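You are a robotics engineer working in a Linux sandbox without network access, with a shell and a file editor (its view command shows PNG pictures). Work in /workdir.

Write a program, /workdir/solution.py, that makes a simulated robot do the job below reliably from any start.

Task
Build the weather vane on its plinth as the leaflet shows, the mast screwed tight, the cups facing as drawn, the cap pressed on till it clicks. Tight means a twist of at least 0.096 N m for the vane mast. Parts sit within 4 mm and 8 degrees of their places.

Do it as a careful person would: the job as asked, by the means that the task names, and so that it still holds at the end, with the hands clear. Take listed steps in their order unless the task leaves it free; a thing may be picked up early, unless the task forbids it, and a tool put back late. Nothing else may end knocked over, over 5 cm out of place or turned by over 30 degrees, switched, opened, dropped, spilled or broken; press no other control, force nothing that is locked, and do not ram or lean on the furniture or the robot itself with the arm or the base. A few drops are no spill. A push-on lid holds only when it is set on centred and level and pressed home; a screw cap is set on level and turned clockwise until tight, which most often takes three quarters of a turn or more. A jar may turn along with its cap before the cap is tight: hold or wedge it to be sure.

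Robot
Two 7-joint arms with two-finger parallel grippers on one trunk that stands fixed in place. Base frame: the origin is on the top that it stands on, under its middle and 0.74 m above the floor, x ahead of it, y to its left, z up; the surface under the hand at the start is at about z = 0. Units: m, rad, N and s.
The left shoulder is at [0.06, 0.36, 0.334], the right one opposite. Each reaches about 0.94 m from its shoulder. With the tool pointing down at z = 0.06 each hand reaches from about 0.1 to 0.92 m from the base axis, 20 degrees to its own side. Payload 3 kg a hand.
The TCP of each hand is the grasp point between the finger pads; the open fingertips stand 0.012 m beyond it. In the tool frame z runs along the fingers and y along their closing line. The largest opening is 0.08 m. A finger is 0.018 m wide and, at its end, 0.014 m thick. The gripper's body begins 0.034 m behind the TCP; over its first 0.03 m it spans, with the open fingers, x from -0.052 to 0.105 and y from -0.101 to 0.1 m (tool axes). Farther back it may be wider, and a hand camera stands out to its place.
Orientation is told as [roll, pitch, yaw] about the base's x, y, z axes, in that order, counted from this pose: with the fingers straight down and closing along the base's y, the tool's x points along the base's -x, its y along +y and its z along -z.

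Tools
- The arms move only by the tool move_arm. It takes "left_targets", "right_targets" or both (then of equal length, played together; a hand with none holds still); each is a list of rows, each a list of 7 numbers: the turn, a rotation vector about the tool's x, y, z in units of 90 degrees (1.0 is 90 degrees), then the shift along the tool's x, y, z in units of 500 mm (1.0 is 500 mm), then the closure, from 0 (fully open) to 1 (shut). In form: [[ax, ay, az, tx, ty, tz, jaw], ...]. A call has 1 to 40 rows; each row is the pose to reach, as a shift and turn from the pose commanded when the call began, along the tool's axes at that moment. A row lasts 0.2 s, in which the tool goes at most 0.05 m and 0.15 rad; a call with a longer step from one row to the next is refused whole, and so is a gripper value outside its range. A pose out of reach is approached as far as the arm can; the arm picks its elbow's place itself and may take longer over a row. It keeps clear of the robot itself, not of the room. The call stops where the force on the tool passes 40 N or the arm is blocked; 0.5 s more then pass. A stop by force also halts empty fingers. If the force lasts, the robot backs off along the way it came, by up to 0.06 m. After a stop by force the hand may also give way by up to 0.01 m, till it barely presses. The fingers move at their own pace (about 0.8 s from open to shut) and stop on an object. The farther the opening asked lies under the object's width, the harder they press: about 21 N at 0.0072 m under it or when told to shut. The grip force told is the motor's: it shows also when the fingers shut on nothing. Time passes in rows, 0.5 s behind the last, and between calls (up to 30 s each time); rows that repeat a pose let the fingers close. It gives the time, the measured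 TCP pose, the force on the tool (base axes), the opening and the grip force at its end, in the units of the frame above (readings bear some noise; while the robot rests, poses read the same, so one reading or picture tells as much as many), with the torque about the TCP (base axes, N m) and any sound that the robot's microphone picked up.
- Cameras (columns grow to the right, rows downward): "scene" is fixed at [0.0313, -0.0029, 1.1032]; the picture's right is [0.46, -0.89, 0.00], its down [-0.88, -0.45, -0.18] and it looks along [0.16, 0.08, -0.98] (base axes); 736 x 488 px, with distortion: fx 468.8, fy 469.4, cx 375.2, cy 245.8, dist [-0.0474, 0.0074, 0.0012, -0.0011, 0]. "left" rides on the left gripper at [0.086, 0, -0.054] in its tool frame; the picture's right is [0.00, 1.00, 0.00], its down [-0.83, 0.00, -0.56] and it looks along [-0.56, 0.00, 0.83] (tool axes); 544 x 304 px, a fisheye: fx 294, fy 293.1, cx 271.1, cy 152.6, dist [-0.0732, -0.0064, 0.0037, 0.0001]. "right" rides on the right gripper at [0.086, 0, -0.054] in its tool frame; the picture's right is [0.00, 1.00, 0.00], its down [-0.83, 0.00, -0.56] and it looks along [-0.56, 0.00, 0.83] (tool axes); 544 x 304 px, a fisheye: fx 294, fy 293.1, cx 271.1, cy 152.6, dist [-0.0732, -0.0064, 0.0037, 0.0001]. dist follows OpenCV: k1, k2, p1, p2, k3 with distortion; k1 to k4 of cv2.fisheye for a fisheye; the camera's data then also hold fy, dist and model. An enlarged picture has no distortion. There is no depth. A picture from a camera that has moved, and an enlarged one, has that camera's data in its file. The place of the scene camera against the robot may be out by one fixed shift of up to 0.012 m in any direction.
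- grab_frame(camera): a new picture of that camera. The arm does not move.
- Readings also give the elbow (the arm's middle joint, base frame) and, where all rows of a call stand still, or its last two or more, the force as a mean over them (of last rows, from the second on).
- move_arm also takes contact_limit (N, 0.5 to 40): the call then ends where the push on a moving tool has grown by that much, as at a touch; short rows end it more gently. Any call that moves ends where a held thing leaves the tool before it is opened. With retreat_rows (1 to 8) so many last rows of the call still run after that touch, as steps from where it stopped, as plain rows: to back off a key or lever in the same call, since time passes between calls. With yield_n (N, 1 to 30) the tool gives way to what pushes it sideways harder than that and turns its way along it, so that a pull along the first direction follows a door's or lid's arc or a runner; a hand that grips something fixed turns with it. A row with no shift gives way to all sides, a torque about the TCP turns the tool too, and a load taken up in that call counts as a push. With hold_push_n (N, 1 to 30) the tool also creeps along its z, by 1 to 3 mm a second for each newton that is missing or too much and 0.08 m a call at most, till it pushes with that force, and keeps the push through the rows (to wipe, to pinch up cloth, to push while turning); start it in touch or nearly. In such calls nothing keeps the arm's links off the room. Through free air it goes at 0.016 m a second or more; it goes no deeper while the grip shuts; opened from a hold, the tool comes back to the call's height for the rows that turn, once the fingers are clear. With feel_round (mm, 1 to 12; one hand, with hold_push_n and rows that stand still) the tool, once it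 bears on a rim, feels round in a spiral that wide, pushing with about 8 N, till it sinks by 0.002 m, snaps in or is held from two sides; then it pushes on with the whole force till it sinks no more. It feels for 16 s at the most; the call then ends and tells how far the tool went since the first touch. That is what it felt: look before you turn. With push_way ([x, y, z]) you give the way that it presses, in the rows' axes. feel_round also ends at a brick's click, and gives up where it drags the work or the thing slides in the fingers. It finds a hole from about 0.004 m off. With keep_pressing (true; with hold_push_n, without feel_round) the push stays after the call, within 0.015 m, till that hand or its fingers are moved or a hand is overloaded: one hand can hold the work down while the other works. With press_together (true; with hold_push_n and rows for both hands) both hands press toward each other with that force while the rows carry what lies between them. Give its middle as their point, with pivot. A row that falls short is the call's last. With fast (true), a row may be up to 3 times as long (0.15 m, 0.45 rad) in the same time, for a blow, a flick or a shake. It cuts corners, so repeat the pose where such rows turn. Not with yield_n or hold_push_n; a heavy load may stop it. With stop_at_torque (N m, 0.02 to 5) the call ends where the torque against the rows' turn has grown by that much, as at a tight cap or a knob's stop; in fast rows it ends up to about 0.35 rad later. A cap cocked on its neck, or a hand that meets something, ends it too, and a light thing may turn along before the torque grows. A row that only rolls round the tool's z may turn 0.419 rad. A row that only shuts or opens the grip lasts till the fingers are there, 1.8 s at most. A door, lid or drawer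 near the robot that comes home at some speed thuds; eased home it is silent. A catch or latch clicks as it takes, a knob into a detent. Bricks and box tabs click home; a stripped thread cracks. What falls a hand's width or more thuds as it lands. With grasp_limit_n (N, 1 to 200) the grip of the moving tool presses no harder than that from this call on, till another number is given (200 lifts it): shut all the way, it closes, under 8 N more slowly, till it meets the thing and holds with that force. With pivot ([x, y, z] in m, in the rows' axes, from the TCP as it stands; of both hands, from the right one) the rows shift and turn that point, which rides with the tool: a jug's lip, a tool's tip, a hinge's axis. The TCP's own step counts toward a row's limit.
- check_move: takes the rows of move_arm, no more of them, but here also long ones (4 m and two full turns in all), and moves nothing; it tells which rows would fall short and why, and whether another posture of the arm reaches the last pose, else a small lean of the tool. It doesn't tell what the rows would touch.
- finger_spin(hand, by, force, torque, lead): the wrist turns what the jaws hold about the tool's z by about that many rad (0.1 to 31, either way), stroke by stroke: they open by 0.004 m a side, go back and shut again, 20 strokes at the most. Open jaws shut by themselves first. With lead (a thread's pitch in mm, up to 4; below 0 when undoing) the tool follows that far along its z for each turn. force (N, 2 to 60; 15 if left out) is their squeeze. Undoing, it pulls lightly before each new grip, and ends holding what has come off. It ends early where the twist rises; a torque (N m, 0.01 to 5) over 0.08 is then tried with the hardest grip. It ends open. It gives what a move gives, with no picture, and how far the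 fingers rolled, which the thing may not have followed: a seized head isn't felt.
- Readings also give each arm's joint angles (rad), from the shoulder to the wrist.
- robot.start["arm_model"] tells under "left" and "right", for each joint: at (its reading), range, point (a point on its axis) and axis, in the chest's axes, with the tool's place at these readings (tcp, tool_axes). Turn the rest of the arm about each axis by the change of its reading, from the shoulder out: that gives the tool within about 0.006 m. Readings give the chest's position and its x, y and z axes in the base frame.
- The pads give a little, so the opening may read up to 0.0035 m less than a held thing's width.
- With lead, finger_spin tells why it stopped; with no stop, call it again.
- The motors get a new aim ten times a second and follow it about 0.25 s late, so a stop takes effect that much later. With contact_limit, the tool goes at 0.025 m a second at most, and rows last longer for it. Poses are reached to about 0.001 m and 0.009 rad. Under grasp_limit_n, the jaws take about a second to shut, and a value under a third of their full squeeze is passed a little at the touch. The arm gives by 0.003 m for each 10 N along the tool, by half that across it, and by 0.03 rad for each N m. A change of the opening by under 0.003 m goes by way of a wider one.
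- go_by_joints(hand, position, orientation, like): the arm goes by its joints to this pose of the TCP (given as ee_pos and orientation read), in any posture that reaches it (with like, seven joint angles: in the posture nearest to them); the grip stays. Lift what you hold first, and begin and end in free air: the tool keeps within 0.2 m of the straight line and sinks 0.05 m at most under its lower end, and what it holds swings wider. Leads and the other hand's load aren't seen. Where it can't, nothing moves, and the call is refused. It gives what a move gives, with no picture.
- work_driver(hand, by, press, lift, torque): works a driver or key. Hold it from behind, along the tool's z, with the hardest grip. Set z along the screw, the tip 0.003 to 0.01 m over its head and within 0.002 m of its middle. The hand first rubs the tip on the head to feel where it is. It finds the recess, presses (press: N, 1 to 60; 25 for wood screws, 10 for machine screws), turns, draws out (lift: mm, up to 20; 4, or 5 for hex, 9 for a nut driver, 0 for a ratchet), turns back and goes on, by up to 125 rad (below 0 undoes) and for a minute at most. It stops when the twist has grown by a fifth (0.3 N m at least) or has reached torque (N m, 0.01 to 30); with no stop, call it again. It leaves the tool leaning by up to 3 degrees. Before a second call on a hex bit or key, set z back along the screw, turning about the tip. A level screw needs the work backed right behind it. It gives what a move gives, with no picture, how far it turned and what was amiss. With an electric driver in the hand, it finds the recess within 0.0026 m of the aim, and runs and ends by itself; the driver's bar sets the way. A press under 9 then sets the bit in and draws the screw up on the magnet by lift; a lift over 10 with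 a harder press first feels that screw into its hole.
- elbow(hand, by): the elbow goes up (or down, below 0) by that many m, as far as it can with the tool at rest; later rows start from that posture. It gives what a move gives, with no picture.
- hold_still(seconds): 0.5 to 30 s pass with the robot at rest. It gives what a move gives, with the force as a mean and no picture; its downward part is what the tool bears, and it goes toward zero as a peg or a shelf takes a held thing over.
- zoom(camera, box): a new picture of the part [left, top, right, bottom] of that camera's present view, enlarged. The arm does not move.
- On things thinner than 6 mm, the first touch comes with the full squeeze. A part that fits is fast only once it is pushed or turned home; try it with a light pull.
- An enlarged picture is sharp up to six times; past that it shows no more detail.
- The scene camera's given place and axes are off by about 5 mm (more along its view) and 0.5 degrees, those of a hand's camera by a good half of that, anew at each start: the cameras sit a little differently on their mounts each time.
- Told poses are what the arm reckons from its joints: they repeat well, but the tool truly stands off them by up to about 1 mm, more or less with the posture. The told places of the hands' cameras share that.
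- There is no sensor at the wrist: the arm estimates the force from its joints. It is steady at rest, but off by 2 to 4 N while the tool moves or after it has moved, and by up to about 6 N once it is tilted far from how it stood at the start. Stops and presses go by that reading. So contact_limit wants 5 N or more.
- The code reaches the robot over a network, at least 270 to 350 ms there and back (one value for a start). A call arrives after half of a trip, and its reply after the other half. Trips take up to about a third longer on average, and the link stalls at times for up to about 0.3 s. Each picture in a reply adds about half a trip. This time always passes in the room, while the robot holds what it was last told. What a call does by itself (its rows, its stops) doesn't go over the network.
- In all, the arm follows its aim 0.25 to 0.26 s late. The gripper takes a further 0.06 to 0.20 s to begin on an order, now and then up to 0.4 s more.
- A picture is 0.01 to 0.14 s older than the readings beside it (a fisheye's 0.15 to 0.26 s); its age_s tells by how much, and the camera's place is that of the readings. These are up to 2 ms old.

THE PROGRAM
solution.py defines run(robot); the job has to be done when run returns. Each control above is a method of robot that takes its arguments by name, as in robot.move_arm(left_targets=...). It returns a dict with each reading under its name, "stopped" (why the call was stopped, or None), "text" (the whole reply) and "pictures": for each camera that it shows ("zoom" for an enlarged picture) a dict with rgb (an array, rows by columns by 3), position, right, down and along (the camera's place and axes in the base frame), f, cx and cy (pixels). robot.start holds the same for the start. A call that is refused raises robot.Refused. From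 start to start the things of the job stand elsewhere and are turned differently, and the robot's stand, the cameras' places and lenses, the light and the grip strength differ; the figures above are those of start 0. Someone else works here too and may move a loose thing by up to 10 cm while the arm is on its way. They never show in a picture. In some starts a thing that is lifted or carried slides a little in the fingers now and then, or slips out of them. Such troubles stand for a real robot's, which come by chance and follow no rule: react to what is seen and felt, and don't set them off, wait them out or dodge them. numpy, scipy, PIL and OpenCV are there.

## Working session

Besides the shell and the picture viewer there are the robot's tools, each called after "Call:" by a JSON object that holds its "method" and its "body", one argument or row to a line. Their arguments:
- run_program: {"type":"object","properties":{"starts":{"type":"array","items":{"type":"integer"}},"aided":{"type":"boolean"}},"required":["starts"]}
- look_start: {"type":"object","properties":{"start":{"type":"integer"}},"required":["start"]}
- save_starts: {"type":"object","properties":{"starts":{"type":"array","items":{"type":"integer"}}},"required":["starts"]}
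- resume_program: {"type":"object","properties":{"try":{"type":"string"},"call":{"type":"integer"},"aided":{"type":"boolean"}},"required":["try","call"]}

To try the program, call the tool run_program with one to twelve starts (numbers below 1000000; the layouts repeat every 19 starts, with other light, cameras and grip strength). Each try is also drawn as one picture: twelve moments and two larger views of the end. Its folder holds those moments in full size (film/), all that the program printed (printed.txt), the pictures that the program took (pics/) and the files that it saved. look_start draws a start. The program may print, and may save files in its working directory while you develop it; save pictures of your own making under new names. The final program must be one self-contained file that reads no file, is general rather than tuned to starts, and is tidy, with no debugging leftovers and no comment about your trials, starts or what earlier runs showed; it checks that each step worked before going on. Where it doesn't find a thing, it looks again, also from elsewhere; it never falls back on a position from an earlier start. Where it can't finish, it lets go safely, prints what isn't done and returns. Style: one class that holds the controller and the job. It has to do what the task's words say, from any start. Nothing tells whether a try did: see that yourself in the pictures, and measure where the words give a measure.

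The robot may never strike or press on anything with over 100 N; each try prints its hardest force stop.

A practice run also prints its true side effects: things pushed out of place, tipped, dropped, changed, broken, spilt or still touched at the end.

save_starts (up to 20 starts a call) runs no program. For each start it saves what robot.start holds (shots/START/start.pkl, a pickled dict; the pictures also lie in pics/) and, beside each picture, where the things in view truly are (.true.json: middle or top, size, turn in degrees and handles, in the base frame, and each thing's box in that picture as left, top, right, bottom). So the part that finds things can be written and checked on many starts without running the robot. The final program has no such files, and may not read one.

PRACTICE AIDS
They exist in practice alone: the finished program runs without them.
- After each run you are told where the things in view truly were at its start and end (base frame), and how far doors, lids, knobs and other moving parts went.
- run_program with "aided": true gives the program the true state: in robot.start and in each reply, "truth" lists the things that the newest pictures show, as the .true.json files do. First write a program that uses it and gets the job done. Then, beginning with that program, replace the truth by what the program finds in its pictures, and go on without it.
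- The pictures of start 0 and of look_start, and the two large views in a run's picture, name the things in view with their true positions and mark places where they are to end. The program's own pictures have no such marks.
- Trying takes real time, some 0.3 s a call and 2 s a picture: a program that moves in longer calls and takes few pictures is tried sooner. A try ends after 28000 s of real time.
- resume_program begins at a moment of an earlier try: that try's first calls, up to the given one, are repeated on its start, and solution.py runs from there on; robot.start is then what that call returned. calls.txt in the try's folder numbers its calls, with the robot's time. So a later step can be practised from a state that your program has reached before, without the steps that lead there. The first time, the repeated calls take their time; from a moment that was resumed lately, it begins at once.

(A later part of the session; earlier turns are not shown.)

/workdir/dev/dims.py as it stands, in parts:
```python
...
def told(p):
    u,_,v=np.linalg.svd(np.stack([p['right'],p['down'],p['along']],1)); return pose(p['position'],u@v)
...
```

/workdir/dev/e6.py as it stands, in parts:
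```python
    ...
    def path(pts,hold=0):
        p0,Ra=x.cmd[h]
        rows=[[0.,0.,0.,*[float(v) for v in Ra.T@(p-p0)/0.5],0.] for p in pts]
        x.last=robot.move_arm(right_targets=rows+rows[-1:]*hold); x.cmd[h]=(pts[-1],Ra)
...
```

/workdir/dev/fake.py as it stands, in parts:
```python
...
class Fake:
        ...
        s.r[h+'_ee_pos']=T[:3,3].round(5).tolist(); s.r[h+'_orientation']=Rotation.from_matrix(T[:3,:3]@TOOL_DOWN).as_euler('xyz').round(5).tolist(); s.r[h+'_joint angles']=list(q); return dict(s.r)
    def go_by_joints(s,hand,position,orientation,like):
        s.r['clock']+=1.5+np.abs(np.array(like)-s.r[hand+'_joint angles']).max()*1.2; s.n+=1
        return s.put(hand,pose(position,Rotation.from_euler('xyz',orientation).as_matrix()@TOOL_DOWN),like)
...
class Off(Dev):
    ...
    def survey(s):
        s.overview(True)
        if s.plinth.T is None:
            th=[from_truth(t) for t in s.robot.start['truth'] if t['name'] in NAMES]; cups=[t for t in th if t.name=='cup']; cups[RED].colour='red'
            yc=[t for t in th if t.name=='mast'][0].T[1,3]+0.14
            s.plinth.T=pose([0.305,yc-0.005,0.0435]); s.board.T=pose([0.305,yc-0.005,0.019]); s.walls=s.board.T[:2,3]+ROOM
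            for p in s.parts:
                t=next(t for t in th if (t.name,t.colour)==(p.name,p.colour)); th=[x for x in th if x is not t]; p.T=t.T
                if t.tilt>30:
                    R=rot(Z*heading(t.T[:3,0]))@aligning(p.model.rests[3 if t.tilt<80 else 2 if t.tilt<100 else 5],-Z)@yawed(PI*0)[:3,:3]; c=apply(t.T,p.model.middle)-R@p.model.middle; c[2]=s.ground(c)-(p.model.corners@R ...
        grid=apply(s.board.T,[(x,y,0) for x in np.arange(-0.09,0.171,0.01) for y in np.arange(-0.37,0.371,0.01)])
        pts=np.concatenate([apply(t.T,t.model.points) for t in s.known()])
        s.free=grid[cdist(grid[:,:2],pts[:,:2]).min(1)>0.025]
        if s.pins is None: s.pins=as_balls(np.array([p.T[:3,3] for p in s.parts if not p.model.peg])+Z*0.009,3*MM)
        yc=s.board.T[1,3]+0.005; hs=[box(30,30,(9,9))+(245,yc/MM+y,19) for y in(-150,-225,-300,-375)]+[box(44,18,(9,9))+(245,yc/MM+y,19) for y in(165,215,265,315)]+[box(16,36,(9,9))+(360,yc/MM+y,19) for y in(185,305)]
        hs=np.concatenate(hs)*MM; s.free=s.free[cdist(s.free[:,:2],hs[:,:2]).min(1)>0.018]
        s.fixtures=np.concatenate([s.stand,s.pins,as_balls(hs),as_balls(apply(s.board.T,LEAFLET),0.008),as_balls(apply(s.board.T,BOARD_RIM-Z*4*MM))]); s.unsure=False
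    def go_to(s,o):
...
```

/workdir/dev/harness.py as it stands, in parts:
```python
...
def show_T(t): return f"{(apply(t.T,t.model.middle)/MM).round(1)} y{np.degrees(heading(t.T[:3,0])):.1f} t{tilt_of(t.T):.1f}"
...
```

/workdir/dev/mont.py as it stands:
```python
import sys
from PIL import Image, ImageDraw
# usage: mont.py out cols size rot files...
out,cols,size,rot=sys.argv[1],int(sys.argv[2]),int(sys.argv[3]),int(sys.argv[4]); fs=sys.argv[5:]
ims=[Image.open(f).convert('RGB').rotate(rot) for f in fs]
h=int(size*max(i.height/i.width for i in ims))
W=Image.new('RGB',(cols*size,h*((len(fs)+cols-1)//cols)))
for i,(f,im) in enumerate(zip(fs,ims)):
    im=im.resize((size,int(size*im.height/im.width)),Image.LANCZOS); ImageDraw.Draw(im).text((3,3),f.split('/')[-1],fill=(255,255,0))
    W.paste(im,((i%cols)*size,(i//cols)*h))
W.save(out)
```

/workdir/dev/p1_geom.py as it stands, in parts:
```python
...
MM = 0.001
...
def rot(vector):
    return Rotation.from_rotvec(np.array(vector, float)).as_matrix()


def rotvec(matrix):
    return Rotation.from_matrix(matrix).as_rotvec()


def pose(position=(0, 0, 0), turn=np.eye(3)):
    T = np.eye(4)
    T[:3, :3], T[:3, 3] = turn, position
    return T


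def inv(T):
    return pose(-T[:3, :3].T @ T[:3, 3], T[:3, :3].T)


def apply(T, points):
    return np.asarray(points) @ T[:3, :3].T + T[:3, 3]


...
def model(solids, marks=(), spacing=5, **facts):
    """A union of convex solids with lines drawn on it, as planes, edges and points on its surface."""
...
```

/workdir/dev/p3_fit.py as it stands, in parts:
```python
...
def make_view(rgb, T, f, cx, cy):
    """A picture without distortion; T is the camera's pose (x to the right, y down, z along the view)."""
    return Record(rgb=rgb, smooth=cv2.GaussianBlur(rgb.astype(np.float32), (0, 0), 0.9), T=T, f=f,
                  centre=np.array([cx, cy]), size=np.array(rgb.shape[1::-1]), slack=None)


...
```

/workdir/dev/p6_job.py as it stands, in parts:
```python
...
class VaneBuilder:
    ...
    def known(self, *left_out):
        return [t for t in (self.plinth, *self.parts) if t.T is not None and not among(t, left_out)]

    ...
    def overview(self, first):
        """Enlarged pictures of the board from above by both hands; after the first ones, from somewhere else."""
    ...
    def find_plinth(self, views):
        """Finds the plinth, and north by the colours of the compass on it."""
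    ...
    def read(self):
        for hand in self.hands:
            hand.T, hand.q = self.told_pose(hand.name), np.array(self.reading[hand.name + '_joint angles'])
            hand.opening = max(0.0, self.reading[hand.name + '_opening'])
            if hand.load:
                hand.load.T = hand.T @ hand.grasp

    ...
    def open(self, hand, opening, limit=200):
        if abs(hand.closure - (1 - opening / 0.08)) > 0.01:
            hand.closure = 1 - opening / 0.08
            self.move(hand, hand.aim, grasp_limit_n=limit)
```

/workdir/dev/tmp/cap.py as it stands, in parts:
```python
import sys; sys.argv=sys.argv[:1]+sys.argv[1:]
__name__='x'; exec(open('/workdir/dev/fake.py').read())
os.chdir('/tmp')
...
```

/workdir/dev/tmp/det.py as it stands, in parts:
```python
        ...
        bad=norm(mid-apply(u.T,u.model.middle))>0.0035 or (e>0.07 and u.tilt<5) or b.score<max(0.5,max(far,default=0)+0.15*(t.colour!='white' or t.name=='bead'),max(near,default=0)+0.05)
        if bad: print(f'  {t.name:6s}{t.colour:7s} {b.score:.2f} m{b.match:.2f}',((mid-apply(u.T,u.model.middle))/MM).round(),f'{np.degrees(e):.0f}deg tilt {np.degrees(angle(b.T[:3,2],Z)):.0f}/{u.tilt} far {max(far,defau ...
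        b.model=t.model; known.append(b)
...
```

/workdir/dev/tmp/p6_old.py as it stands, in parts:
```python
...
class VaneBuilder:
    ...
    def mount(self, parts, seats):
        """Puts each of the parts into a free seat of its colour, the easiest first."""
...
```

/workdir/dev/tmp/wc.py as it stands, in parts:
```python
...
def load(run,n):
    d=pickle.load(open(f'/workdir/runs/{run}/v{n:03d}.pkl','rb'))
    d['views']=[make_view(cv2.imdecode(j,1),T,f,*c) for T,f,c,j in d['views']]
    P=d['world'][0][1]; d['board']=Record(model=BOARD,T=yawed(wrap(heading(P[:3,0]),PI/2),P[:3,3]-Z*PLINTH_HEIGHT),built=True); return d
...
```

View /workdir/runs/020_start104/film.png

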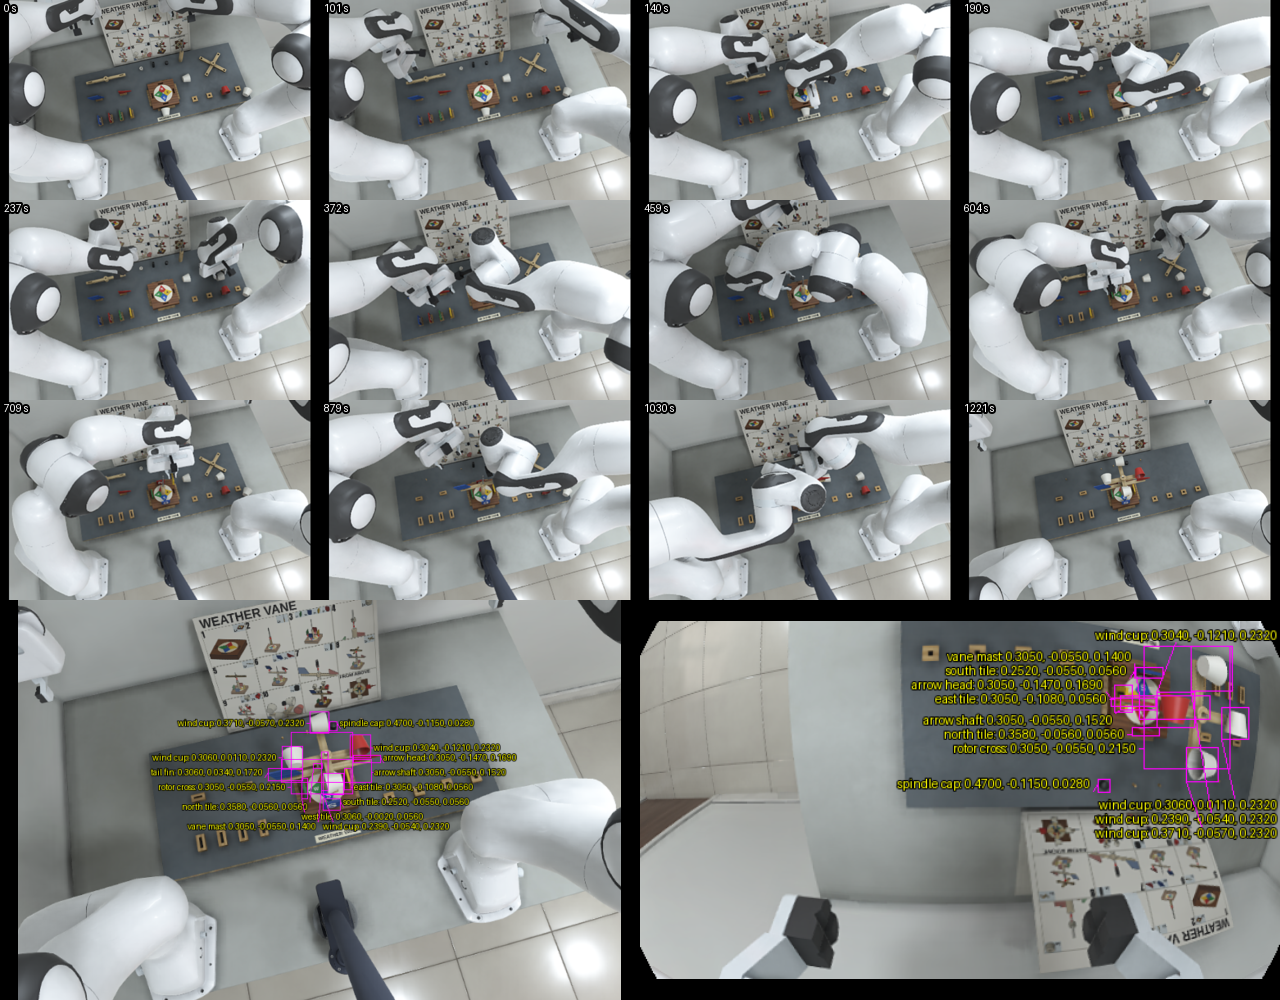

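```bash
cd /workdir && cat runs/020_start104/pics/003_zoom.json; cat > dev/replay.py <<'EOF'
"""replays the first survey of a recorded try offline, then goes on kinematically"""
import sys
__name__='x'; exec(open('/workdir/dev/fake.py').read())
class Rep(Off):
    live=True
    def zoom(s,hand,frame):
        if not s.live: return Record()
        s.ncall+=1; f=f'{s.dir}/pics/{s.ncall:03d}_zoom'; j=json.load(open(f+'.json')); rgb=np.array(Image.open(f+'.png').convert('RGB'))
        cam=pose(j['position'],rot(rotvec(np.stack([j['right'],j['down'],j['along']],1))))
        return make_view(rgb,cam@inv(s.told[hand.name])@hand.mount,j['f'],j['cx'],j['cy'])
    def calibrate(s,hand):
        hand.T=s.true_T(hand); Dev.calibrate(s,hand)
    def true_T(s,hand):
        j=json.load(open(f'{s.dir}/pics/{s.ncall+1:03d}_zoom.json'))
        return pose(j['position'],rot(rotvec(np.stack([j['right'],j['down'],j['along']],1))))@inv(s.told[hand.name])
    def look_closer(s,*a): pass
    def survey(s):
        if s.live: Dev.survey(s); s.live=False
        s.unsure=False
def replay(run,n):
    os.chdir('/tmp'); r=Fake(n); d=Rep(r); d.dir=f'/workdir/runs/{run}_start{n}'; d.told={h.name:h.mount.copy() for h in d.hands}; d.c0=time.process_time()
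    f=f'/tmp/rep_{run}_{n}.pkl'
    if os.path.exists(f):
        st=pickle.load(open(f,'rb')); d.live=False; d.unsure=False
        for t,T in zip((d.plinth,d.board,*d.parts),st.pop('T')): t.T=T
        vars(d).update(st)
    else:
        d.survey(); pickle.dump(dict(T=[t.T for t in(d.plinth,d.board,*d.parts)],**{k:getattr(d,k) for k in('walls','free','fixtures','pins')}),open(f,'wb'))
    return d
def allok(opts):
    ok=[]
    for o in opts:
        while o.checks and np.isfinite(o.cost): o.cost+=o.checks.pop()(o)
        if np.isfinite(o.cost): ok.append(o)
    return ok
EOF
cat > dev/tmp/r1.py <<'EOF'
exec(open('/workdir/dev/replay.py').read())
d=replay(sys.argv[1],int(sys.argv[2])); print(open('/tmp/log.txt').read()[-1500:])
im=np.full((700,1300,3),255,np.uint8); px=lambda p:(int(650-(p[1]-d.board.T[1,3])*1400),int(800-(p[0]-0.1)*1400)-100)
for p in d.free: cv2.circle(im,px(p),2,(0,200,0),-1)
for p in d.fixtures: cv2.circle(im,px(p),2,(0,0,200),-1)
for t in d.known():
    for p in apply(t.T,t.model.points): cv2.circle(im,px(p),1,(0,0,0),-1)
cv2.imwrite(f'/tmp/map{sys.argv[2]}.png',im)
EOF
(OMP_NUM_THREADS=1 python3 dev/tmp/r1.py 020 100 >/tmp/r100.txt 2>&1 &) ; OMP_NUM_THREADS=1 python3 dev/tmp/r1.py 020 104 2>&1 | tail -22
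```

```text
{"position": [0.243, 0.2409, 0.4415], "right": [0.0035, 1.0, 0.0043], "down": [0.9552, -0.0046, 0.2961], "along": [0.2961, 0.003, -0.9552], "f": 614.6, "cx": -127.6, "cy": 21.7, "age_s": 0.196}Traceback (most recent call last):
  File "/workdir/dev/tmp/r1.py", line 2, in <module>
    d=replay(sys.argv[1],int(sys.argv[2])); print(open('/tmp/log.txt').read()[-1500:])
  File "<string>", line 28, in replay
  File "<string>", line 18, in survey
  File "all", line 1542, in survey
  File "all", line 1532, in overview
  File "<string>", line 8, in zoom
FileNotFoundError: [Errno 2] No such file or directory: '/workdir/runs/020_start104/pics/005_zoom.json'
```

```bash
cd /workdir && ls runs/020_start104/pics | grep json | tr '\n' ' ' | head -c 1500; echo; ls runs/020_start100/pics | grep json | tr '\n' ' ' | head -c 800; du -sh runs; df -h /workdir | tail -1
```

```text
000_left.json 000_right.json 000_scene.json 003_zoom.json 004_zoom.json 006_zoom.json 007_zoom.json 008_zoom.json 009_zoom.json 010_zoom.json 011_zoom.json 012_zoom.json 013_zoom.json 017_zoom.json 018_zoom.json 019_zoom.json 020_zoom.json 021_zoom.json 022_zoom.json 026_zoom.json 027_zoom.json 028_zoom.json 029_zoom.json 030_zoom.json 031_zoom.json 035_zoom.json 039_zoom.json 041_zoom.json 044_zoom.json 047_zoom.json 050_zoom.json 053_zoom.json 055_zoom.json 058_zoom.json 060_zoom.json 063_zoom.json 066_zoom.json 070_zoom.json 071_zoom.json 076_zoom.json 081_zoom.json 084_zoom.json 091_zoom.json 096_zoom.json 100_zoom.json 104_zoom.json 105_zoom.json 107_zoom.json 108_zoom.json 110_zoom.json 111_zoom.json 113_zoom.json 114_zoom.json 117_zoom.json 118_zoom.json 122_zoom.json 135_zoom.json 148_zoom.json 149_zoom.json 155_zoom.json 159_zoom.json 166_zoom.json 167_zoom.json 169_zoom.json 170_zoom.json 172_zoom.json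 173_zoom.json 175_zoom.json 176_zoom.json 179_zoom.json 180_zoom.json 185_zoom.json 189_zoom.json 193_zoom.json 194_zoom.json 196_zoom.json 197_zoom.json 199_zoom.json 200_zoom.json 202_zoom.json 203_zoom.json 207_zoom.json 208_zoom.json 212_zoom.json 216_zoom.json 222_zoom.json 223_zoom.json 225_zoom.json 226_zoom.json 228_zoom.json 229_zoom.json 232_zoom.json 233_zoom.json 236_zoom.json 237_zoom.json 243_zoom.json 247_zoom.json 256_zoom.json 257_zoom.json 259_zoom.json 260_zoom.json 262_zoom.json 263_zoom.json 265_zoom.json 266_zoom.json 269_zoom.json 270_zoom.json 
000_left.json 000_right.json 000_scene.json 003_zoom.json 004_zoom.json 005_zoom.json 007_zoom.json 008_zoom.json 009_zoom.json 010_zoom.json 011_zoom.json 012_zoom.json 013_zoom.json 017_zoom.json 018_zoom.json 019_zoom.json 020_zoom.json 021_zoom.json 022_zoom.json 026_zoom.json 027_zoom.json 028_zoom.json 029_zoom.json 030_zoom.json 031_zoom.json 034_zoom.json 036_zoom.json 039_zoom.json 041_zoom.json 044_zoom.json 046_zoom.json 049_zoom.json 052_zoom.json 058_zoom.json 062_zoom.json 065_zoom.json 072_zoom.json 079_zoom.json 084_zoom.json 088_zoom.json 095_zoom.json 100_zoom.json 104_zoom.json 109_zoom.json 110_zoom.json 112_zoom.json 113_zoom.json 116_zoom.json 117_zoom.json 119_zoom.json 120_zoom.json 123_zoom.json 124_zoom.json 127_zoom.json 140_zoom.json 141_zoom.json 142_zoom.json 6.3G	runs
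/dev/vda        252G  7.8G   74G  10% /
```

```bash
cd /workdir && python3 - <<'EOF'
s=open('dev/replay.py').read()
s=s.replace("s.ncall+=1; f=f'{s.dir}/pics/{s.ncall:03d}_zoom';","f=s.files.pop(0)[:-5];").replace("open(f'{s.dir}/pics/{s.ncall+1:03d}_zoom.json')","open(s.files[0])")
s=s.replace("d.told={","d.files=sorted(__import__('glob').glob(d.dir+'/pics/*_zoom.json'),key=lambda f:int(os.path.basename(f).split('_')[0])); d.told={")
open('dev/replay.py','w').write(s)
EOF
(OMP_NUM_THREADS=1 python3 dev/tmp/r1.py 020 100 >/tmp/r100.txt 2>&1 &) ; OMP_NUM_THREADS=1 python3 dev/tmp/r1.py 020 104 2>&1 | tail -22; sleep 10; python3 dev/mont.py /tmp/m.png 1 1300 0 /tmp/map104.png /tmp/map100.png 2>&1 | tail -1
```

```text
   2.3     1 go_b l [0.31, 0.24, 0.365] [0.0, 0.3, 0.0] F [0.0, 0.0, 0.0] op 0.0801 0.2  dq 0.00  
   4.4     2 go_b r [0.31, -0.24, 0.365] [0.0, 0.3, 0.0] F [0.0, 0.0, 0.0] op 0.0801 0.1  dq 0.00  
   4.4  cal left True [-4.2  0.9 -0.3] [ 0.02  0.07 -0.   4   4.4  cal right True [ 1.3  0.8 -4.5] [-0.21  0.06  0.   4.7 #001 survey 6 free 1114
   4.7     S brown plinth [304.6 -54.7  36. ] y-0.1 t0.0 
   4.7     S wood mast [ 470.6 -189.8  114. ] y0.7 t0.2 
   4.7     S red tile [244.5 215.9  42.8] y0.3 t0.2 
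   4.7     S green tile [244.6 165.3  42.9] y179.3 t0.1 
   4.7     S blue tile [244.5 266.1  41.7] y0.6 t0.1 
   4.7     S yellow tile [244.6 114.7  42.1] y-0.3 t0.1 
   4.7     S white bead [470.2  20.5  25.4] y0.0 t0.0 
   4.7     S wood shaft [454.9 205.9  28.2] y90.1 t0.1 
   4.7     S blue fin [360.2 266.1  42.4] y-90.1 t0.2 
   4.7     S red head [360.2 123.7  39.6] y-89.6 t0.1 
   4.7     S black spacer [469.9 -44.4  39.1] y-0.1 t0.1 
   4.7     S wood cross [ 405.1 -345.2   28.7] y44.9 t0.4 
   4.7     S white cup [ 349.1 -183.1   46.6] y-87.1 t0.2 
   4.7     S white cup [ 207.5 -448.9   46.3] y-45.5 t0.1 
   4.7     S white cup [207.3 -44.   47.2] y-7.8 t0.1 
   4.7     S red cup [ 244.1 -351.1   46. ] y-179.7 t0.1 
   4.7     S black cap [ 470.3 -114.7   27.3] y-0.2 t0.0 

FileNotFoundError: [Errno 2] No such file or directory: '/tmp/map100.png'
```

```bash
cd /workdir && cat /tmp/r100.txt | tail -20; cd runs/020_start104/pics; python3 /workdir/dev/mont.py /tmp/m.png 4 330 1 008_zoom.png 009_zoom.png 012_zoom.png 013_zoom.png 035_zoom.png 039_zoom.png 041_zoom.png 044_zoom.png 047_zoom.png 050_zoom.png 053_zoom.png 055_zoom.png; sed -n 29,62p ../calls.txt | tr '\n' ';'
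```

```text
29 100.7 s go_by_joints;30 102.2 s go_by_joints;31 102.5 s zoom;32 104.9 s go_by_joints;33 110.6 s go_by_joints;34 111.0 s zoom;35 114.8 s go_by_joints;36 115.2 s zoom;37 117.9 s go_by_joints;38 118.2 s zoom;39 139.7 s go_by_joints;40 140.0 s zoom;41 142.9 s go_by_joints;42 145.3 s go_by_joints;43 145.7 s zoom;44 151.5 s go_by_joints;45 151.8 s zoom;46 157.0 s go_by_joints;47 157.3 s zoom;48 165.6 s go_by_joints;49 165.9 s zoom;50 170.9 s go_by_joints;51 171.3 s zoom;52 175.7 s go_by_joints;53 176.0 s zoom;54 181.4 s go_by_joints;55 183.2 s go_by_joints;56 183.6 s zoom;57 190.1 s go_by_joints;58 193.5 s go_by_joints;59 193.8 s zoom;60 195.8 s zoom;61 211.2 s move_arm;62 214.8 s go_by_joints;
```

View /tmp/m.png

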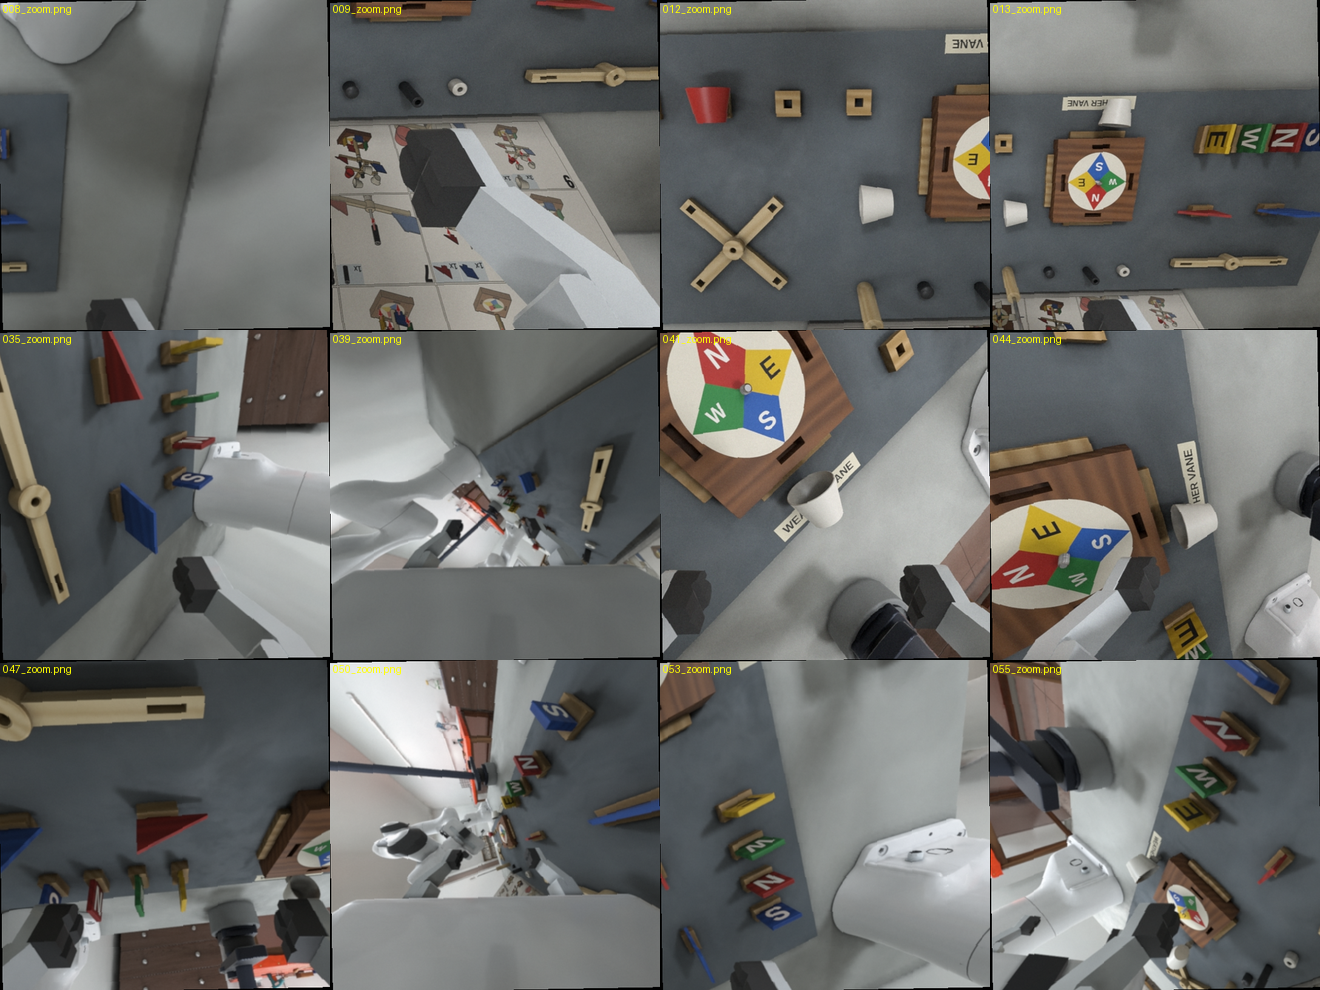

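```bash
cd /workdir/runs/020_start104/pics; for f in 003 004 006 007 008 009 010 011 012 013 017 020; do echo $f $(cat ${f}_zoom.json | cut -c1-220); done; cat /tmp/r100.txt; for r in 100 101 102 103 105; do echo $r; sed -n 1,40p /workdir/runs/020_start$r/calls.txt | awk '{printf "%s%s ",substr($4,1,1),$2}'; echo; done; grep -h "survey" /workdir/runs/017_*/log.txt | awk '$1<200' | cut -c1-50
```

```text
003 {"position": [0.243, 0.2409, 0.4415], "right": [0.0035, 1.0, 0.0043], "down": [0.9552, -0.0046, 0.2961], "along": [0.2961, 0.003, -0.9552], "f": 614.6, "cx": -127.6, "cy": 21.7, "age_s": 0.196}
004 {"position": [0.243, 0.2409, 0.4416], "right": [0.0034, 1.0, 0.0041], "down": [0.9552, -0.0045, 0.296], "along": [0.296, 0.0029, -0.9552], "f": 592.5, "cx": 677.7, "cy": 24.6, "age_s": 0.197}
006 {"position": [0.243, 0.2409, 0.4416], "right": [0.0034, 1.0, 0.0041], "down": [0.9552, -0.0045, 0.296], "along": [0.296, 0.0029, -0.9552], "f": 422.6, "cx": 559.8, "cy": 363.4, "age_s": 0.171}
007 {"position": [0.243, 0.2409, 0.4415], "right": [0.0034, 1.0, 0.0042], "down": [0.9552, -0.0045, 0.296], "along": [0.296, 0.0029, -0.9552], "f": 608.4, "cx": 269.2, "cy": 360.6, "age_s": 0.172}
008 {"position": [0.243, 0.2409, 0.4415], "right": [0.0034, 1.0, 0.0042], "down": [0.9552, -0.0045, 0.296], "along": [0.296, 0.0029, -0.9552], "f": 417.2, "cx": -18.6, "cy": 363.2, "age_s": 0.173}
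009 {"position": [0.2435, -0.2401, 0.4423], "right": [-0.0001, 1.0, 0.0031], "down": [0.9554, -0.0008, 0.2954], "along": [0.2954, 0.0029, -0.9554], "f": 603.6, "cx": -127.3, "cy": 24.2, "age_s": 0.198}
010 {"position": [0.2435, -0.2401, 0.4423], "right": [-0.0001, 1.0, 0.0031], "down": [0.9554, -0.0008, 0.2954], "along": [0.2954, 0.0029, -0.9553], "f": 603.6, "cx": 678.2, "cy": 22.0, "age_s": 0.189}
011 {"position": [0.2435, -0.2401, 0.4423], "right": [-0.0001, 1.0, 0.003], "down": [0.9553, -0.0008, 0.2954], "along": [0.2954, 0.0029, -0.9553], "f": 422.6, "cx": 559.8, "cy": 363.4, "age_s": 0.2}
012 {"position": [0.2435, -0.2401, 0.4423], "right": [-0.0, 1.0, 0.0031], "down": [0.9554, -0.0009, 0.2954], "along": [0.2954, 0.0029, -0.9554], "f": 608.4, "cx": 269.2, "cy": 360.6, "age_s": 0.191}
013 {"position": [0.2435, -0.2401, 0.4423], "right": [-0.0001, 1.0, 0.0031], "down": [0.9554, -0.0008, 0.2954], "along": [0.2954, 0.0029, -0.9554], "f": 417.2, "cx": -18.6, "cy": 363.2, "age_s": 0.215}
017 {"position": [0.3567, 0.2259, 0.4531], "right": [-0.0032, 1.0, 0.0028], "down": [0.9949, 0.0029, 0.1006], "along": [0.1006, 0.0031, -0.9949], "f": 422.6, "cx": 559.8, "cy": 363.4, "age_s": 0.196}
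020 {"position": [0.3718, -0.2911, 0.4547], "right": [0.005, 1.0, -0.001], "down": [0.997, -0.0048, 0.077], "along": [0.077, -0.0015, -0.997], "f": 422.6, "cx": 559.8, "cy": 363.4, "age_s": 0.213}
5] [0.0, 0.3, 0.0] F [0.0, 0.0, 0.0] op 0.0801 0.2  dq 0.00  
   4.4     2 go_b r [0.31, -0.24, 0.365] [0.0, 0.3, 0.0] F [0.0, 0.0, 0.0] op 0.0801 0.1  dq 0.00  
   4.4  cal left True [-4.2  0.9 -0.3] [ 0.02  0.07 -0.   4   4.4  cal right True [ 1.3  0.8 -4.5] [-0.21  0.06  0.   4   6.4     3 go_b l [0.40717, 0.27535, 0.365] [0.0, 0.49434, 0.0] F [0.0, 0.0, 0.0] op 0.0801 0.2  dq 0.00 cpu 57.0 
   8.5     4 go_b r [0.41986, -0.24148, 0.365] [0.0, 0.51972, 0.0] F [0.0, 0.0, 0.0] op 0.0801 0.1  dq 0.00  
   8.5 #001 survey 12 free 1145
   8.5     S brown plinth [303.9  -5.9  36.7] y-0.1 t0.0 
   8.5     S wood mast [ 468.6 -141.6  115.6] y0.0 t0.1 
   8.5     S red tile [245.5 264.4  42.5] y0.8 t0.0 
   8.5     S green tile [245.7 214.5  43.2] y0.4 t0.1 
   8.5     S blue tile [244.  314.7  42.2] y179.7 t0.0 
   8.5     S yellow tile [245.2 164.1  43.7] y-0.1 t0.3 
   8.5     S white bead [468.7  68.8  26.1] y0.1 t0.0 
   8.5     S wood shaft [454.  253.9  28.6] y90.0 t0.0 
   8.5     S blue fin [359.4 314.1  42.8] y-90.1 t0.1 
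   8.5     S red head [359.4 172.3  39.7] y-90.3 t0.1 
   8.5     S black spacer [469.3   3.4  39.4] y0.1 t0.0 
   8.5     S wood cross [ 403.8 -296.1   30.9] y45.0 t0.1 
   8.5     S white cup [ 208.8 -150.5   48.3] y157.2 t0.0 
   8.5     S white cup [ 317.6 -133.2   48.2] y66.5 t0.2 
   8.5     S white cup [ 303.9 -375.9   35.6] y-24.8 t90.0 
   8.5     S red cup [ 188.4 -252.7   46.4] y2.4 t0.1 
   8.5     S black cap [470.1 -66.3  27.9] y-0.1 t0.0 

100
g2.1 g4.0 z4.4 z4.9 z5.5 z6.0 z6.5 z7.0 z7.5 z8.1 z8.6 z9.1 g41.0 g42.9 z43.2 z43.7 z44.2 z44.8 z45.2 z45.7 g77.3 g79.2 z79.5 z80.0 z80.5 z81.0 z81.5 z82.0 g101.6 z102.0 g105.3 z105.7 g108.7 z109.1 g113.3 z113.6 g122.8 z123.1 g128.2 z128.5 
101
g1.9 g4.0 z4.4 z4.9 z5.5 z5.9 z6.4 z6.9 z7.3 z8.0 z8.4 z8.9 g40.7 g42.6 z42.9 z43.3 z43.8 z44.3 z44.8 z45.2 g70.1 z70.4 g73.5 z73.9 g106.2 z106.5 g110.4 z110.8 m135.5 g138.8 g140.4 z140.7 m143.3 m144.8 m146.8 z147.1 g149.1 g151.6 g154.0 g155.3 
102
g2.0 g4.1 z4.4 z5.1 z5.7 z6.3 z6.8 z7.3 z8.0 z8.6 z9.1 z9.7 g41.6 g43.6 z44.0 z44.5 z45.1 z45.6 z46.2 z46.7 g75.5 z75.8 g80.6 z81.0 g89.0 z89.4 g94.9 z95.2 g103.0 g104.4 z104.8 g109.7 g111.6 z112.0 g134.7 m136.7 g138.0 g141.2 z141.5 m144.2 
103
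g1.7 g3.7 z4.0 z4.5 z5.2 z5.7 z6.2 z6.7 z7.2 z7.8 z8.3 z8.8 g40.7 g42.6 z43.0 z43.5 z44.0 z44.5 z45.0 z45.5 g62.6 g63.8 z64.1 g68.3 g71.8 g73.2 z73.6 m94.9 g97.8 z98.2 m100.8 m102.8 m104.8 z105.1 g108.3 g113.3 z113.7 m115.4 m119.4 m120.5 
105
g2.1 g4.5 z4.9 z5.4 z6.2 z6.8 z7.3 z7.8 z8.4 z9.1 z9.6 z10.2 g42.0 g44.1 z44.4 z45.0 z45.6 z46.1 z46.6 z47.1 g60.8 g62.2 z62.6 g66.4 z66.8 m82.1 g85.6 g88.2 g89.6 z90.1 m92.8 m95.0 m97.1 z97.5 g100.3 z100.7 m102.5 m106.2 m107.3 m109.2 
  78.5 #001 survey 24 free 1181
   4.1 #001 survey 6 free 1107
  43.4 #001 survey 12 free 1116
  63.1 #001 survey 18 free 1169
   4.2 #001 survey 6 free 1105
  44.3 #001 survey 12 free 1182
  42.5 #001 survey 12 free 1132
   3.9 #001 survey 6 free 1102
```

```bash
cd /workdir && sed -i "s/os.chdir('\/tmp'); r=Fake(n)/os.makedirs(f'\/tmp\/w{n}',exist_ok=True); os.chdir(f'\/tmp\/w{n}'); r=Fake(n)/" dev/replay.py && cat > dev/tmp/r2.py <<'EOF'
exec(open('/workdir/dev/replay.py').read())
_find=find
def find(views,t,*a,**k):
    c=time.process_time(); b=_find(views,t,*a,**k); print(len(views),t.colour,t.name,f'{b.score:.2f}',f'm{getattr(b,"match",0):.2f}',show_T(Record(model=t.model,T=b.T)) if b.score else '',f'cpu{time.process_time()-c:.1f}'); return b
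f=f'/tmp/rep_{sys.argv[1]}_{sys.argv[2]}.pkl'
if os.path.exists(f): os.remove(f)
d=replay(sys.argv[1],int(sys.argv[2])); print([l for l in open('log.txt') if ' cal ' in l])
EOF
(OMP_NUM_THREADS=1 python3 dev/tmp/r2.py 020 100 >/tmp/r100.txt 2>&1 &) ; OMP_NUM_THREADS=1 python3 dev/tmp/r2.py 020 104 2>&1 | tail -22; sleep 30; cat /tmp/r100.txt; diff runs/020_start104/solution.py solution.py && echo same
```

```text
6 brown plinth 0.53 m0.93 [304.6 -54.7  36. ] y-0.1 t0.2 cpu0.8
6 wood cross 0.72 m0.81 [ 405.1 -345.2   28.7] y44.9 t0.4 cpu1.8
6 wood shaft 0.82 m0.92 [454.9 205.9  28.2] y90.1 t0.1 cpu8.6
6 wood mast 0.78 m0.88 [ 470.6 -189.8  114. ] y0.7 t0.2 cpu3.9
6 blue fin 0.84 m0.97 [360.2 266.1  42.4] y-90.1 t0.2 cpu3.1
6 white cup 0.85 m0.92 [ 349.1 -183.1   46.6] y-87.1 t0.2 cpu4.0
6 white cup 0.80 m0.99 [ 207.5 -448.9   46.3] y-45.5 t0.1 cpu3.1
6 white cup 0.73 m0.90 [207.3 -44.   47.2] y-7.8 t0.1 cpu2.7
6 red cup 0.87 m0.95 [ 244.1 -351.1   46. ] y-179.7 t0.1 cpu3.0
6 red head 0.79 m0.93 [360.2 123.7  39.6] y-89.6 t0.1 cpu2.7
6 red tile 0.67 m0.93 [244.5 215.9  42.8] y0.3 t0.2 cpu0.8
6 green tile 0.65 m0.92 [244.6 165.3  42.9] y179.3 t0.1 cpu0.8
6 blue tile 0.73 m1.00 [244.5 266.1  41.7] y0.6 t0.1 cpu0.8
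6 yellow tile 0.65 m0.81 [244.6 114.7  42.1] y-0.3 t0.1 cpu1.2
6 white bead 0.62 m0.79 [470.2  20.5  25.4] y0.0 t0.0 cpu0.4
6 black spacer 0.68 m0.85 [469.9 -44.4  39.1] y-0.1 t0.1 cpu0.6
6 black cap 0.61 m0.95 [ 470.3 -114.7   27.3] y-0.2 t0.0 cpu1.2
['   4.7  cal left True [-3.2  1.3  2.8] [-0.09  0.04  0.12]\n', '   4.7  cal right True [-2.  -0.8  4.2] [-0.27  0.1   0.21]\n']
6 brown plinth 0.51 m0.90 [303.9  -5.9  36.7] y-0.1 t0.1 cpu0.4
6 wood cross 0.70 m0.80 [ 403.8 -296.1   30.9] y45.0 t0.1 cpu1.9
6 wood shaft 0.71 m0.84 [454.  253.9  28.6] y90.0 t0.0 cpu13.5
6 wood mast 0.75 m0.86 [ 468.6 -141.6  115.6] y0.0 t0.1 cpu5.2
6 blue fin 0.74 m0.87 [359.4 314.1  42.8] y-90.1 t0.1 cpu2.7
6 white cup 0.77 m0.86 [ 208.8 -150.5   48.3] y157.2 t0.0 cpu3.9
6 white cup 0.75 m0.91 [ 317.6 -133.2   48.2] y66.5 t0.2 cpu2.9
6 white cup 0.56 m0.76 [ 303.9 -375.9   35.6] y-24.8 t90.0 cpu2.3
6 red cup 0.85 m0.97 [ 188.4 -252.7   46.4] y2.4 t0.1 cpu3.1
6 red head 0.68 m0.85 [359.4 172.3  39.7] y-90.3 t0.1 cpu2.7
6 red tile 0.63 m0.86 [245.5 264.4  42.5] y0.8 t0.0 cpu0.8
6 green tile 0.62 m0.85 [245.7 214.5  43.2] y0.4 t0.1 cpu1.0
6 blue tile 0.67 m1.00 [244.  314.7  42.2] y179.7 t0.0 cpu0.7
6 yellow tile 0.55 m0.73 [245.4 163.8  42.2] y179.7 t0.2 cpu1.4
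6 white bead 0.58 m0.77 [468.7  68.8  26.1] y0.1 t0.0 cpu0.7
6 black spacer 0.60 m0.76 [469.3   3.4  39.4] y0.1 t0.0 cpu0.8
6 black cap 0.59 m0.88 [470.1 -66.3  27.9] y-0.1 t0.0 cpu1.3
12 yellow tile 0.61 m0.77 [245.2 164.1  43.7] y-0.1 t0.3 cpu5.5
['   4.4  cal left True [-4.2  0.9 -0.3] [ 0.02  0.07 -0.01]\n', '   4.4  cal right True [ 1.3  0.8 -4.5] [-0.21  0.06  0.18]\n']
same
```

```bash
cd /workdir && cat > dev/tmp/r3.py <<'EOF'
exec(open('/workdir/dev/replay.py').read())
import glob
run,n=sys.argv[1],int(sys.argv[2]); os.chdir('/tmp'); rnd=np.random.default_rng(1)
for k in range(8):
    d=Rep(Fake(n)); d.dir=f'/workdir/runs/{run}_start{n}'; d.files=sorted(glob.glob(d.dir+'/pics/*_zoom.json')); 
    for h in d.hands: h.mount=h.mount@pose(rnd.normal(0,1e-4,3),rot(rnd.normal(0,5e-4,3)))
    d.told={h.name:h.mount@pose(rnd.normal(0,1e-4,3),rot(rnd.normal(0,5e-4,3))) for h in d.hands}; m0=[h.mount for h in d.hands]
    v=d.overview(True); d.find_plinth(v)
    print([((h.mount-m)[:3,3]/MM).round(1).tolist() for h,m in zip(d.hands,m0)],show_T(d.plinth))
EOF
(OMP_NUM_THREADS=1 python3 dev/tmp/r3.py 020 100 >/tmp/r100.txt 2>&1 &) ; OMP_NUM_THREADS=1 python3 dev/tmp/r3.py 020 104 2>&1 | tail -22; sleep 3; cat /tmp/r100.txt; python3 - <<'EOF'
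import pickle,json
s=pickle.load(open('/workdir/shots/104/start.pkl','rb'))
for h in('left','right'):
    print(s[h+'_ee_pos'],s[h+'_orientation'],{k:v for k,v in s['pictures'][h].items() if k!='rgb'}); print(open(f'/workdir/runs/020_start104/pics/000_{h}.json').read())
EOF
```

```text
[[-3.1, 1.3, 2.9], [-1.9, -0.8, 4.2]] [304.5 -54.9  35.9] y-0.0 t0.0
[[-3.4, 1.6, 2.8], [-2.1, -1.1, 4.2]] [305.2 -54.8  35.4] y-0.0 t0.0
[[-3.1, 1.2, 2.9], [-2.0, -0.9, 4.1]] [304.7 -54.9  35.9] y-0.0 t0.0
[[-3.1, 1.4, 2.9], [-2.0, -0.8, 4.2]] [304.9 -54.6  36. ] y-0.1 t0.0
[[-3.3, 1.4, 3.0], [-1.9, -0.8, 4.2]] [304.8 -54.4  36.3] y-0.1 t0.0
[[-3.5, 1.1, 3.0], [-2.0, -0.7, 4.4]] [304.8 -54.7  36.1] y-0.0 t0.0
[[-3.2, 1.2, 2.8], [-2.1, -0.9, 4.3]] [304.6 -55.1  35.6] y-0.0 t0.0
[[-3.2, 1.4, 2.8], [-2.0, -0.7, 4.3]] [304.2 -54.8  36.1] y-0.0 t0.0
[[-4.1, 0.8, -0.3], [1.4, 0.9, -4.5]] [303.8  -6.1  36.6] y-0.1 t0.0
[[-4.4, 1.1, -0.4], [1.2, 0.6, -4.5]] [304.2  -5.7  36.1] y-0.1 t0.0
[[-4.1, 0.8, -0.2], [1.3, 0.8, -4.6]] [303.1  -6.   36.7] y-0.1 t0.0
[[-4.1, 0.9, -0.3], [1.3, 0.9, -4.6]] [303.7  -5.7  36.8] y-0.2 t0.0
[[-4.3, 0.9, -0.2], [1.5, 0.9, -4.5]] [304.1  -5.6  37.1] y-0.1 t0.0
[[-4.5, 0.6, -0.2], [1.3, 1.0, -4.4]] [303.7  -6.   37. ] y-0.1 t0.0
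[[-4.2, 0.8, -0.3], [1.2, 0.8, -4.4]] [303.9  -6.2  36.2] y-0.1 t0.0
[[-4.2, 0.9, -0.3], [1.4, 1.0, -4.4]] [304.1  -6.   36.8] y-0.2 t0.0
[0.6134, 0.2286, 0.2685] [0.0, 0.0, 0.002] {'position': array([0.5265, 0.2294, 0.322 ]), 'right': array([-0.001 ,  1.    ,  0.0011]), 'down': array([8.269e-01, 2.000e-04, 5.624e-01]), 'along': array([ 0.5624,  0.0015, -0.8269]), 'f': 294.0, 'cx': 271.1, 'cy': 152.6, 'fy': 293.1, 'dist': array([-0.0732, -0.0064,  0.0037,  0.0001]), 'model': 'fisheye', 'age_s': 0.165}
{"position": [0.5265, 0.2294, 0.322], "right": [-0.001, 1.0, 0.0011], "down": [0.8269, 0.0002, 0.5624], "along": [0.5624, 0.0015, -0.8269], "f": 294.0, "cx": 271.1, "cy": 152.6, "fy": 293.1, "dist": [-0.0732, -0.0064, 0.0037, 0.0001], "model": "fisheye", "age_s": 0.165}
[0.5381, -0.1977, 0.3051] [0.0, 0.0, 0.0] {'position': array([ 0.4519, -0.1974,  0.3595]), 'right': array([8.e-04, 1.e+00, 9.e-04]), 'down': array([ 0.8266, -0.0012,  0.5628]), 'along': array([ 5.628e-01,  3.000e-04, -8.266e-01]), 'f': 294.0, 'cx': 271.1, 'cy': 152.6, 'fy': 293.1, 'dist': array([-0.0732, -0.0064,  0.0037,  0.0001]), 'model': 'fisheye', 'age_s': 0.2}
{"position": [0.4519, -0.1974, 0.3595], "right": [0.0008, 1.0, 0.0009], "down": [0.8266, -0.0012, 0.5628], "along": [0.5628, 0.0003, -0.8266], "f": 294.0, "cx": 271.1, "cy": 152.6, "fy": 293.1, "dist": [-0.0732, -0.0064, 0.0037, 0.0001], "model": "fisheye", "age_s": 0.2}
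```

```bash
cd /workdir && for r in runs/017_start3* runs/018_start44 runs/019_*; do head -2 $r/log.txt | cut -c1-90; done; python3 - <<'EOF'
import json,glob,numpy as np
for r in sorted(glob.glob('/workdir/runs/020_*')+glob.glob('/workdir/runs/017_*')):
    fs=sorted(glob.glob(r+'/pics/*_zoom.json')); a=json.load(open(fs[2])); b=json.load(open(fs[8])); print(r[-12:],a['position'],a['along'],b['position'],b['along'])
EOF
```

```text
   0.0  == advance mast call 0 load [None, None] unsure
   2.1     1 go_b l [0.3097, 0.2399, 0.3651] [-0.004, 0.296, -0.002] F [-0.6, 1.0, 2.5] op
   0.0  == advance mast call 0 load [None, None] unsure
   2.2     1 go_b l [0.3098, 0.2402, 0.365] [-0.001, 0.302, 0.0] F [0.6, -0.9, -0.9] op 0.
   0.0  == advance mast call 0 load [None, None] unsure
   2.2     1 go_b l [0.3098, 0.2401, 0.365] [-0.005, 0.295, -0.005] F [0.4, -0.3, 0.1] op 
   0.0  == advance mast call 0 load [None, None] unsure
   2.0     1 go_b l [0.3098, 0.2399, 0.3651] [0.0, 0.291, 0.0] F [1.5, -0.3, 1.2] op 0.08 
   0.0  == advance mast call 0 load [None, None] unsure
   2.0     1 go_b l [0.31, 0.2394, 0.365] [0.005, 0.298, 0.007] F [2.7, 0.3, 0.5] op 0.08 
   0.0  == advance mast call 0 load [None, None] unsure
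   2.1     1 go_b l [0.3098, 0.2401, 0.3653] [-0.005, 0.295, -0.002] F [-0.6, 0.1, -0.6] o
   0.0  == advance mast call 0 load [None, None] unsure
   1.9     1 go_b l [0.3099, 0.24, 0.3649] [0.002, 0.299, 0.002] F [-1.1, -0.4, -2.3] op 0
   2.3     1 go_b l [0.3098, 0.24, 0.365] [-0.002, 0.297, -0.003] F [0.0, 2.6, 0.2] op 0.0
   4.8     2 go_b r [0.3099, -0.2398, 0.3648] [-0.002, 0.297, 0.002] F [0.8, 0.4, -0.9] op
   2.0     1 go_b l [0.3101, 0.2403, 0.365] [0.002, 0.299, 0.005] F [1.4, 0.4, 1.1] op 0.0
   4.6     2 go_b r [0.3098, -0.2406, 0.3647] [0.0, 0.297, -0.004] F [-4.3, -0.2, -0.8] op
   2.7     1 go_b l [0.3102, 0.2402, 0.3648] [0.0, 0.297, 0.002] F [0.3, -0.8, 0.4] op 0.0
   4.5     2 go_b r [0.3102, -0.2402, 0.3648] [-0.003, 0.292, 0.0] F [1.5, 1.0, -2.7] op 0
   2.1     1 go_b l [0.3097, 0.2399, 0.3652] [-0.002, 0.297, 0.0] F [1.2, 0.3, 1.0] op 0.0
   5.0     2 go_b r [0.3094, -0.2403, 0.365] [0.003, 0.297, -0.004] F [0.7, -0.8, 0.4] op 
/017_start25 [0.244, 0.2391, 0.4418] [0.2936, 0.002, -0.9559] [0.2435, -0.2401, 0.4422] [0.294, -0.0018, -0.9558]
/017_start30 [0.2433, 0.2409, 0.4418] [0.2929, -0.0016, -0.9561] [0.2441, -0.2397, 0.4426] [0.2896, 0.0006, -0.9571]
/017_start31 [0.2435, 0.241, 0.4419] [0.2897, -0.002, -0.9571] [0.2441, -0.24, 0.4422] [0.292, -0.0036, -0.9564]
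/017_start33 [0.244, -0.2396, 0.4403] [0.2931, -0.0015, -0.9561] [0.356, 0.281, 0.4516] [0.1014, -0.0018, -0.9949]
/017_start34 [0.2437, 0.2391, 0.442] [0.2925, -0.0013, -0.9563] [0.2431, -0.2399, 0.4418] [0.2957, -0.0021, -0.9553]
/017_start35 [0.2444, 0.2382, 0.4417] [0.2917, 0.004, -0.9565] [0.2434, -0.2408, 0.442] [0.2916, 0.0016, -0.9566]
/017_start36 [0.244, 0.2392, 0.442] [0.2927, 0.001, -0.9562] [0.2437, -0.2402, 0.4424] [0.2905, 0.0002, -0.9569]
/017_start37 [0.2445, 0.239, 0.4415] [0.291, 0.0038, -0.9567] [0.2437, -0.2403, 0.4417] [0.2937, 0.0029, -0.9559]
020_start100 [0.2429, 0.2401, 0.4415] [0.2922, -0.0019, -0.9563] [0.2431, -0.2398, 0.4426] [0.2925, -0.002, -0.9562]
020_start101 [0.2428, 0.2403, 0.4419] [0.2922, 0.0001, -0.9564] [0.2437, -0.2399, 0.4423] [0.2926, 0.0014, -0.9562]
020_start102 [0.2446, 0.2391, 0.4415] [0.2931, 0.0012, -0.956] [0.2437, -0.2398, 0.4425] [0.2933, -0.0019, -0.956]
020_start103 [0.2436, 0.2387, 0.4417] [0.2905, 0.0011, -0.9569] [0.2433, -0.2401, 0.4426] [0.2925, 0.0006, -0.9563]
020_start104 [0.243, 0.2409, 0.4416] [0.296, 0.0029, -0.9552] [0.2435, -0.2401, 0.4423] [0.2954, 0.0029, -0.9554]
020_start105 [0.2447, 0.2406, 0.4415] [0.2928, -0.0004, -0.9562] [0.2438, -0.2395, 0.4423] [0.292, -0.0002, -0.9564]
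```

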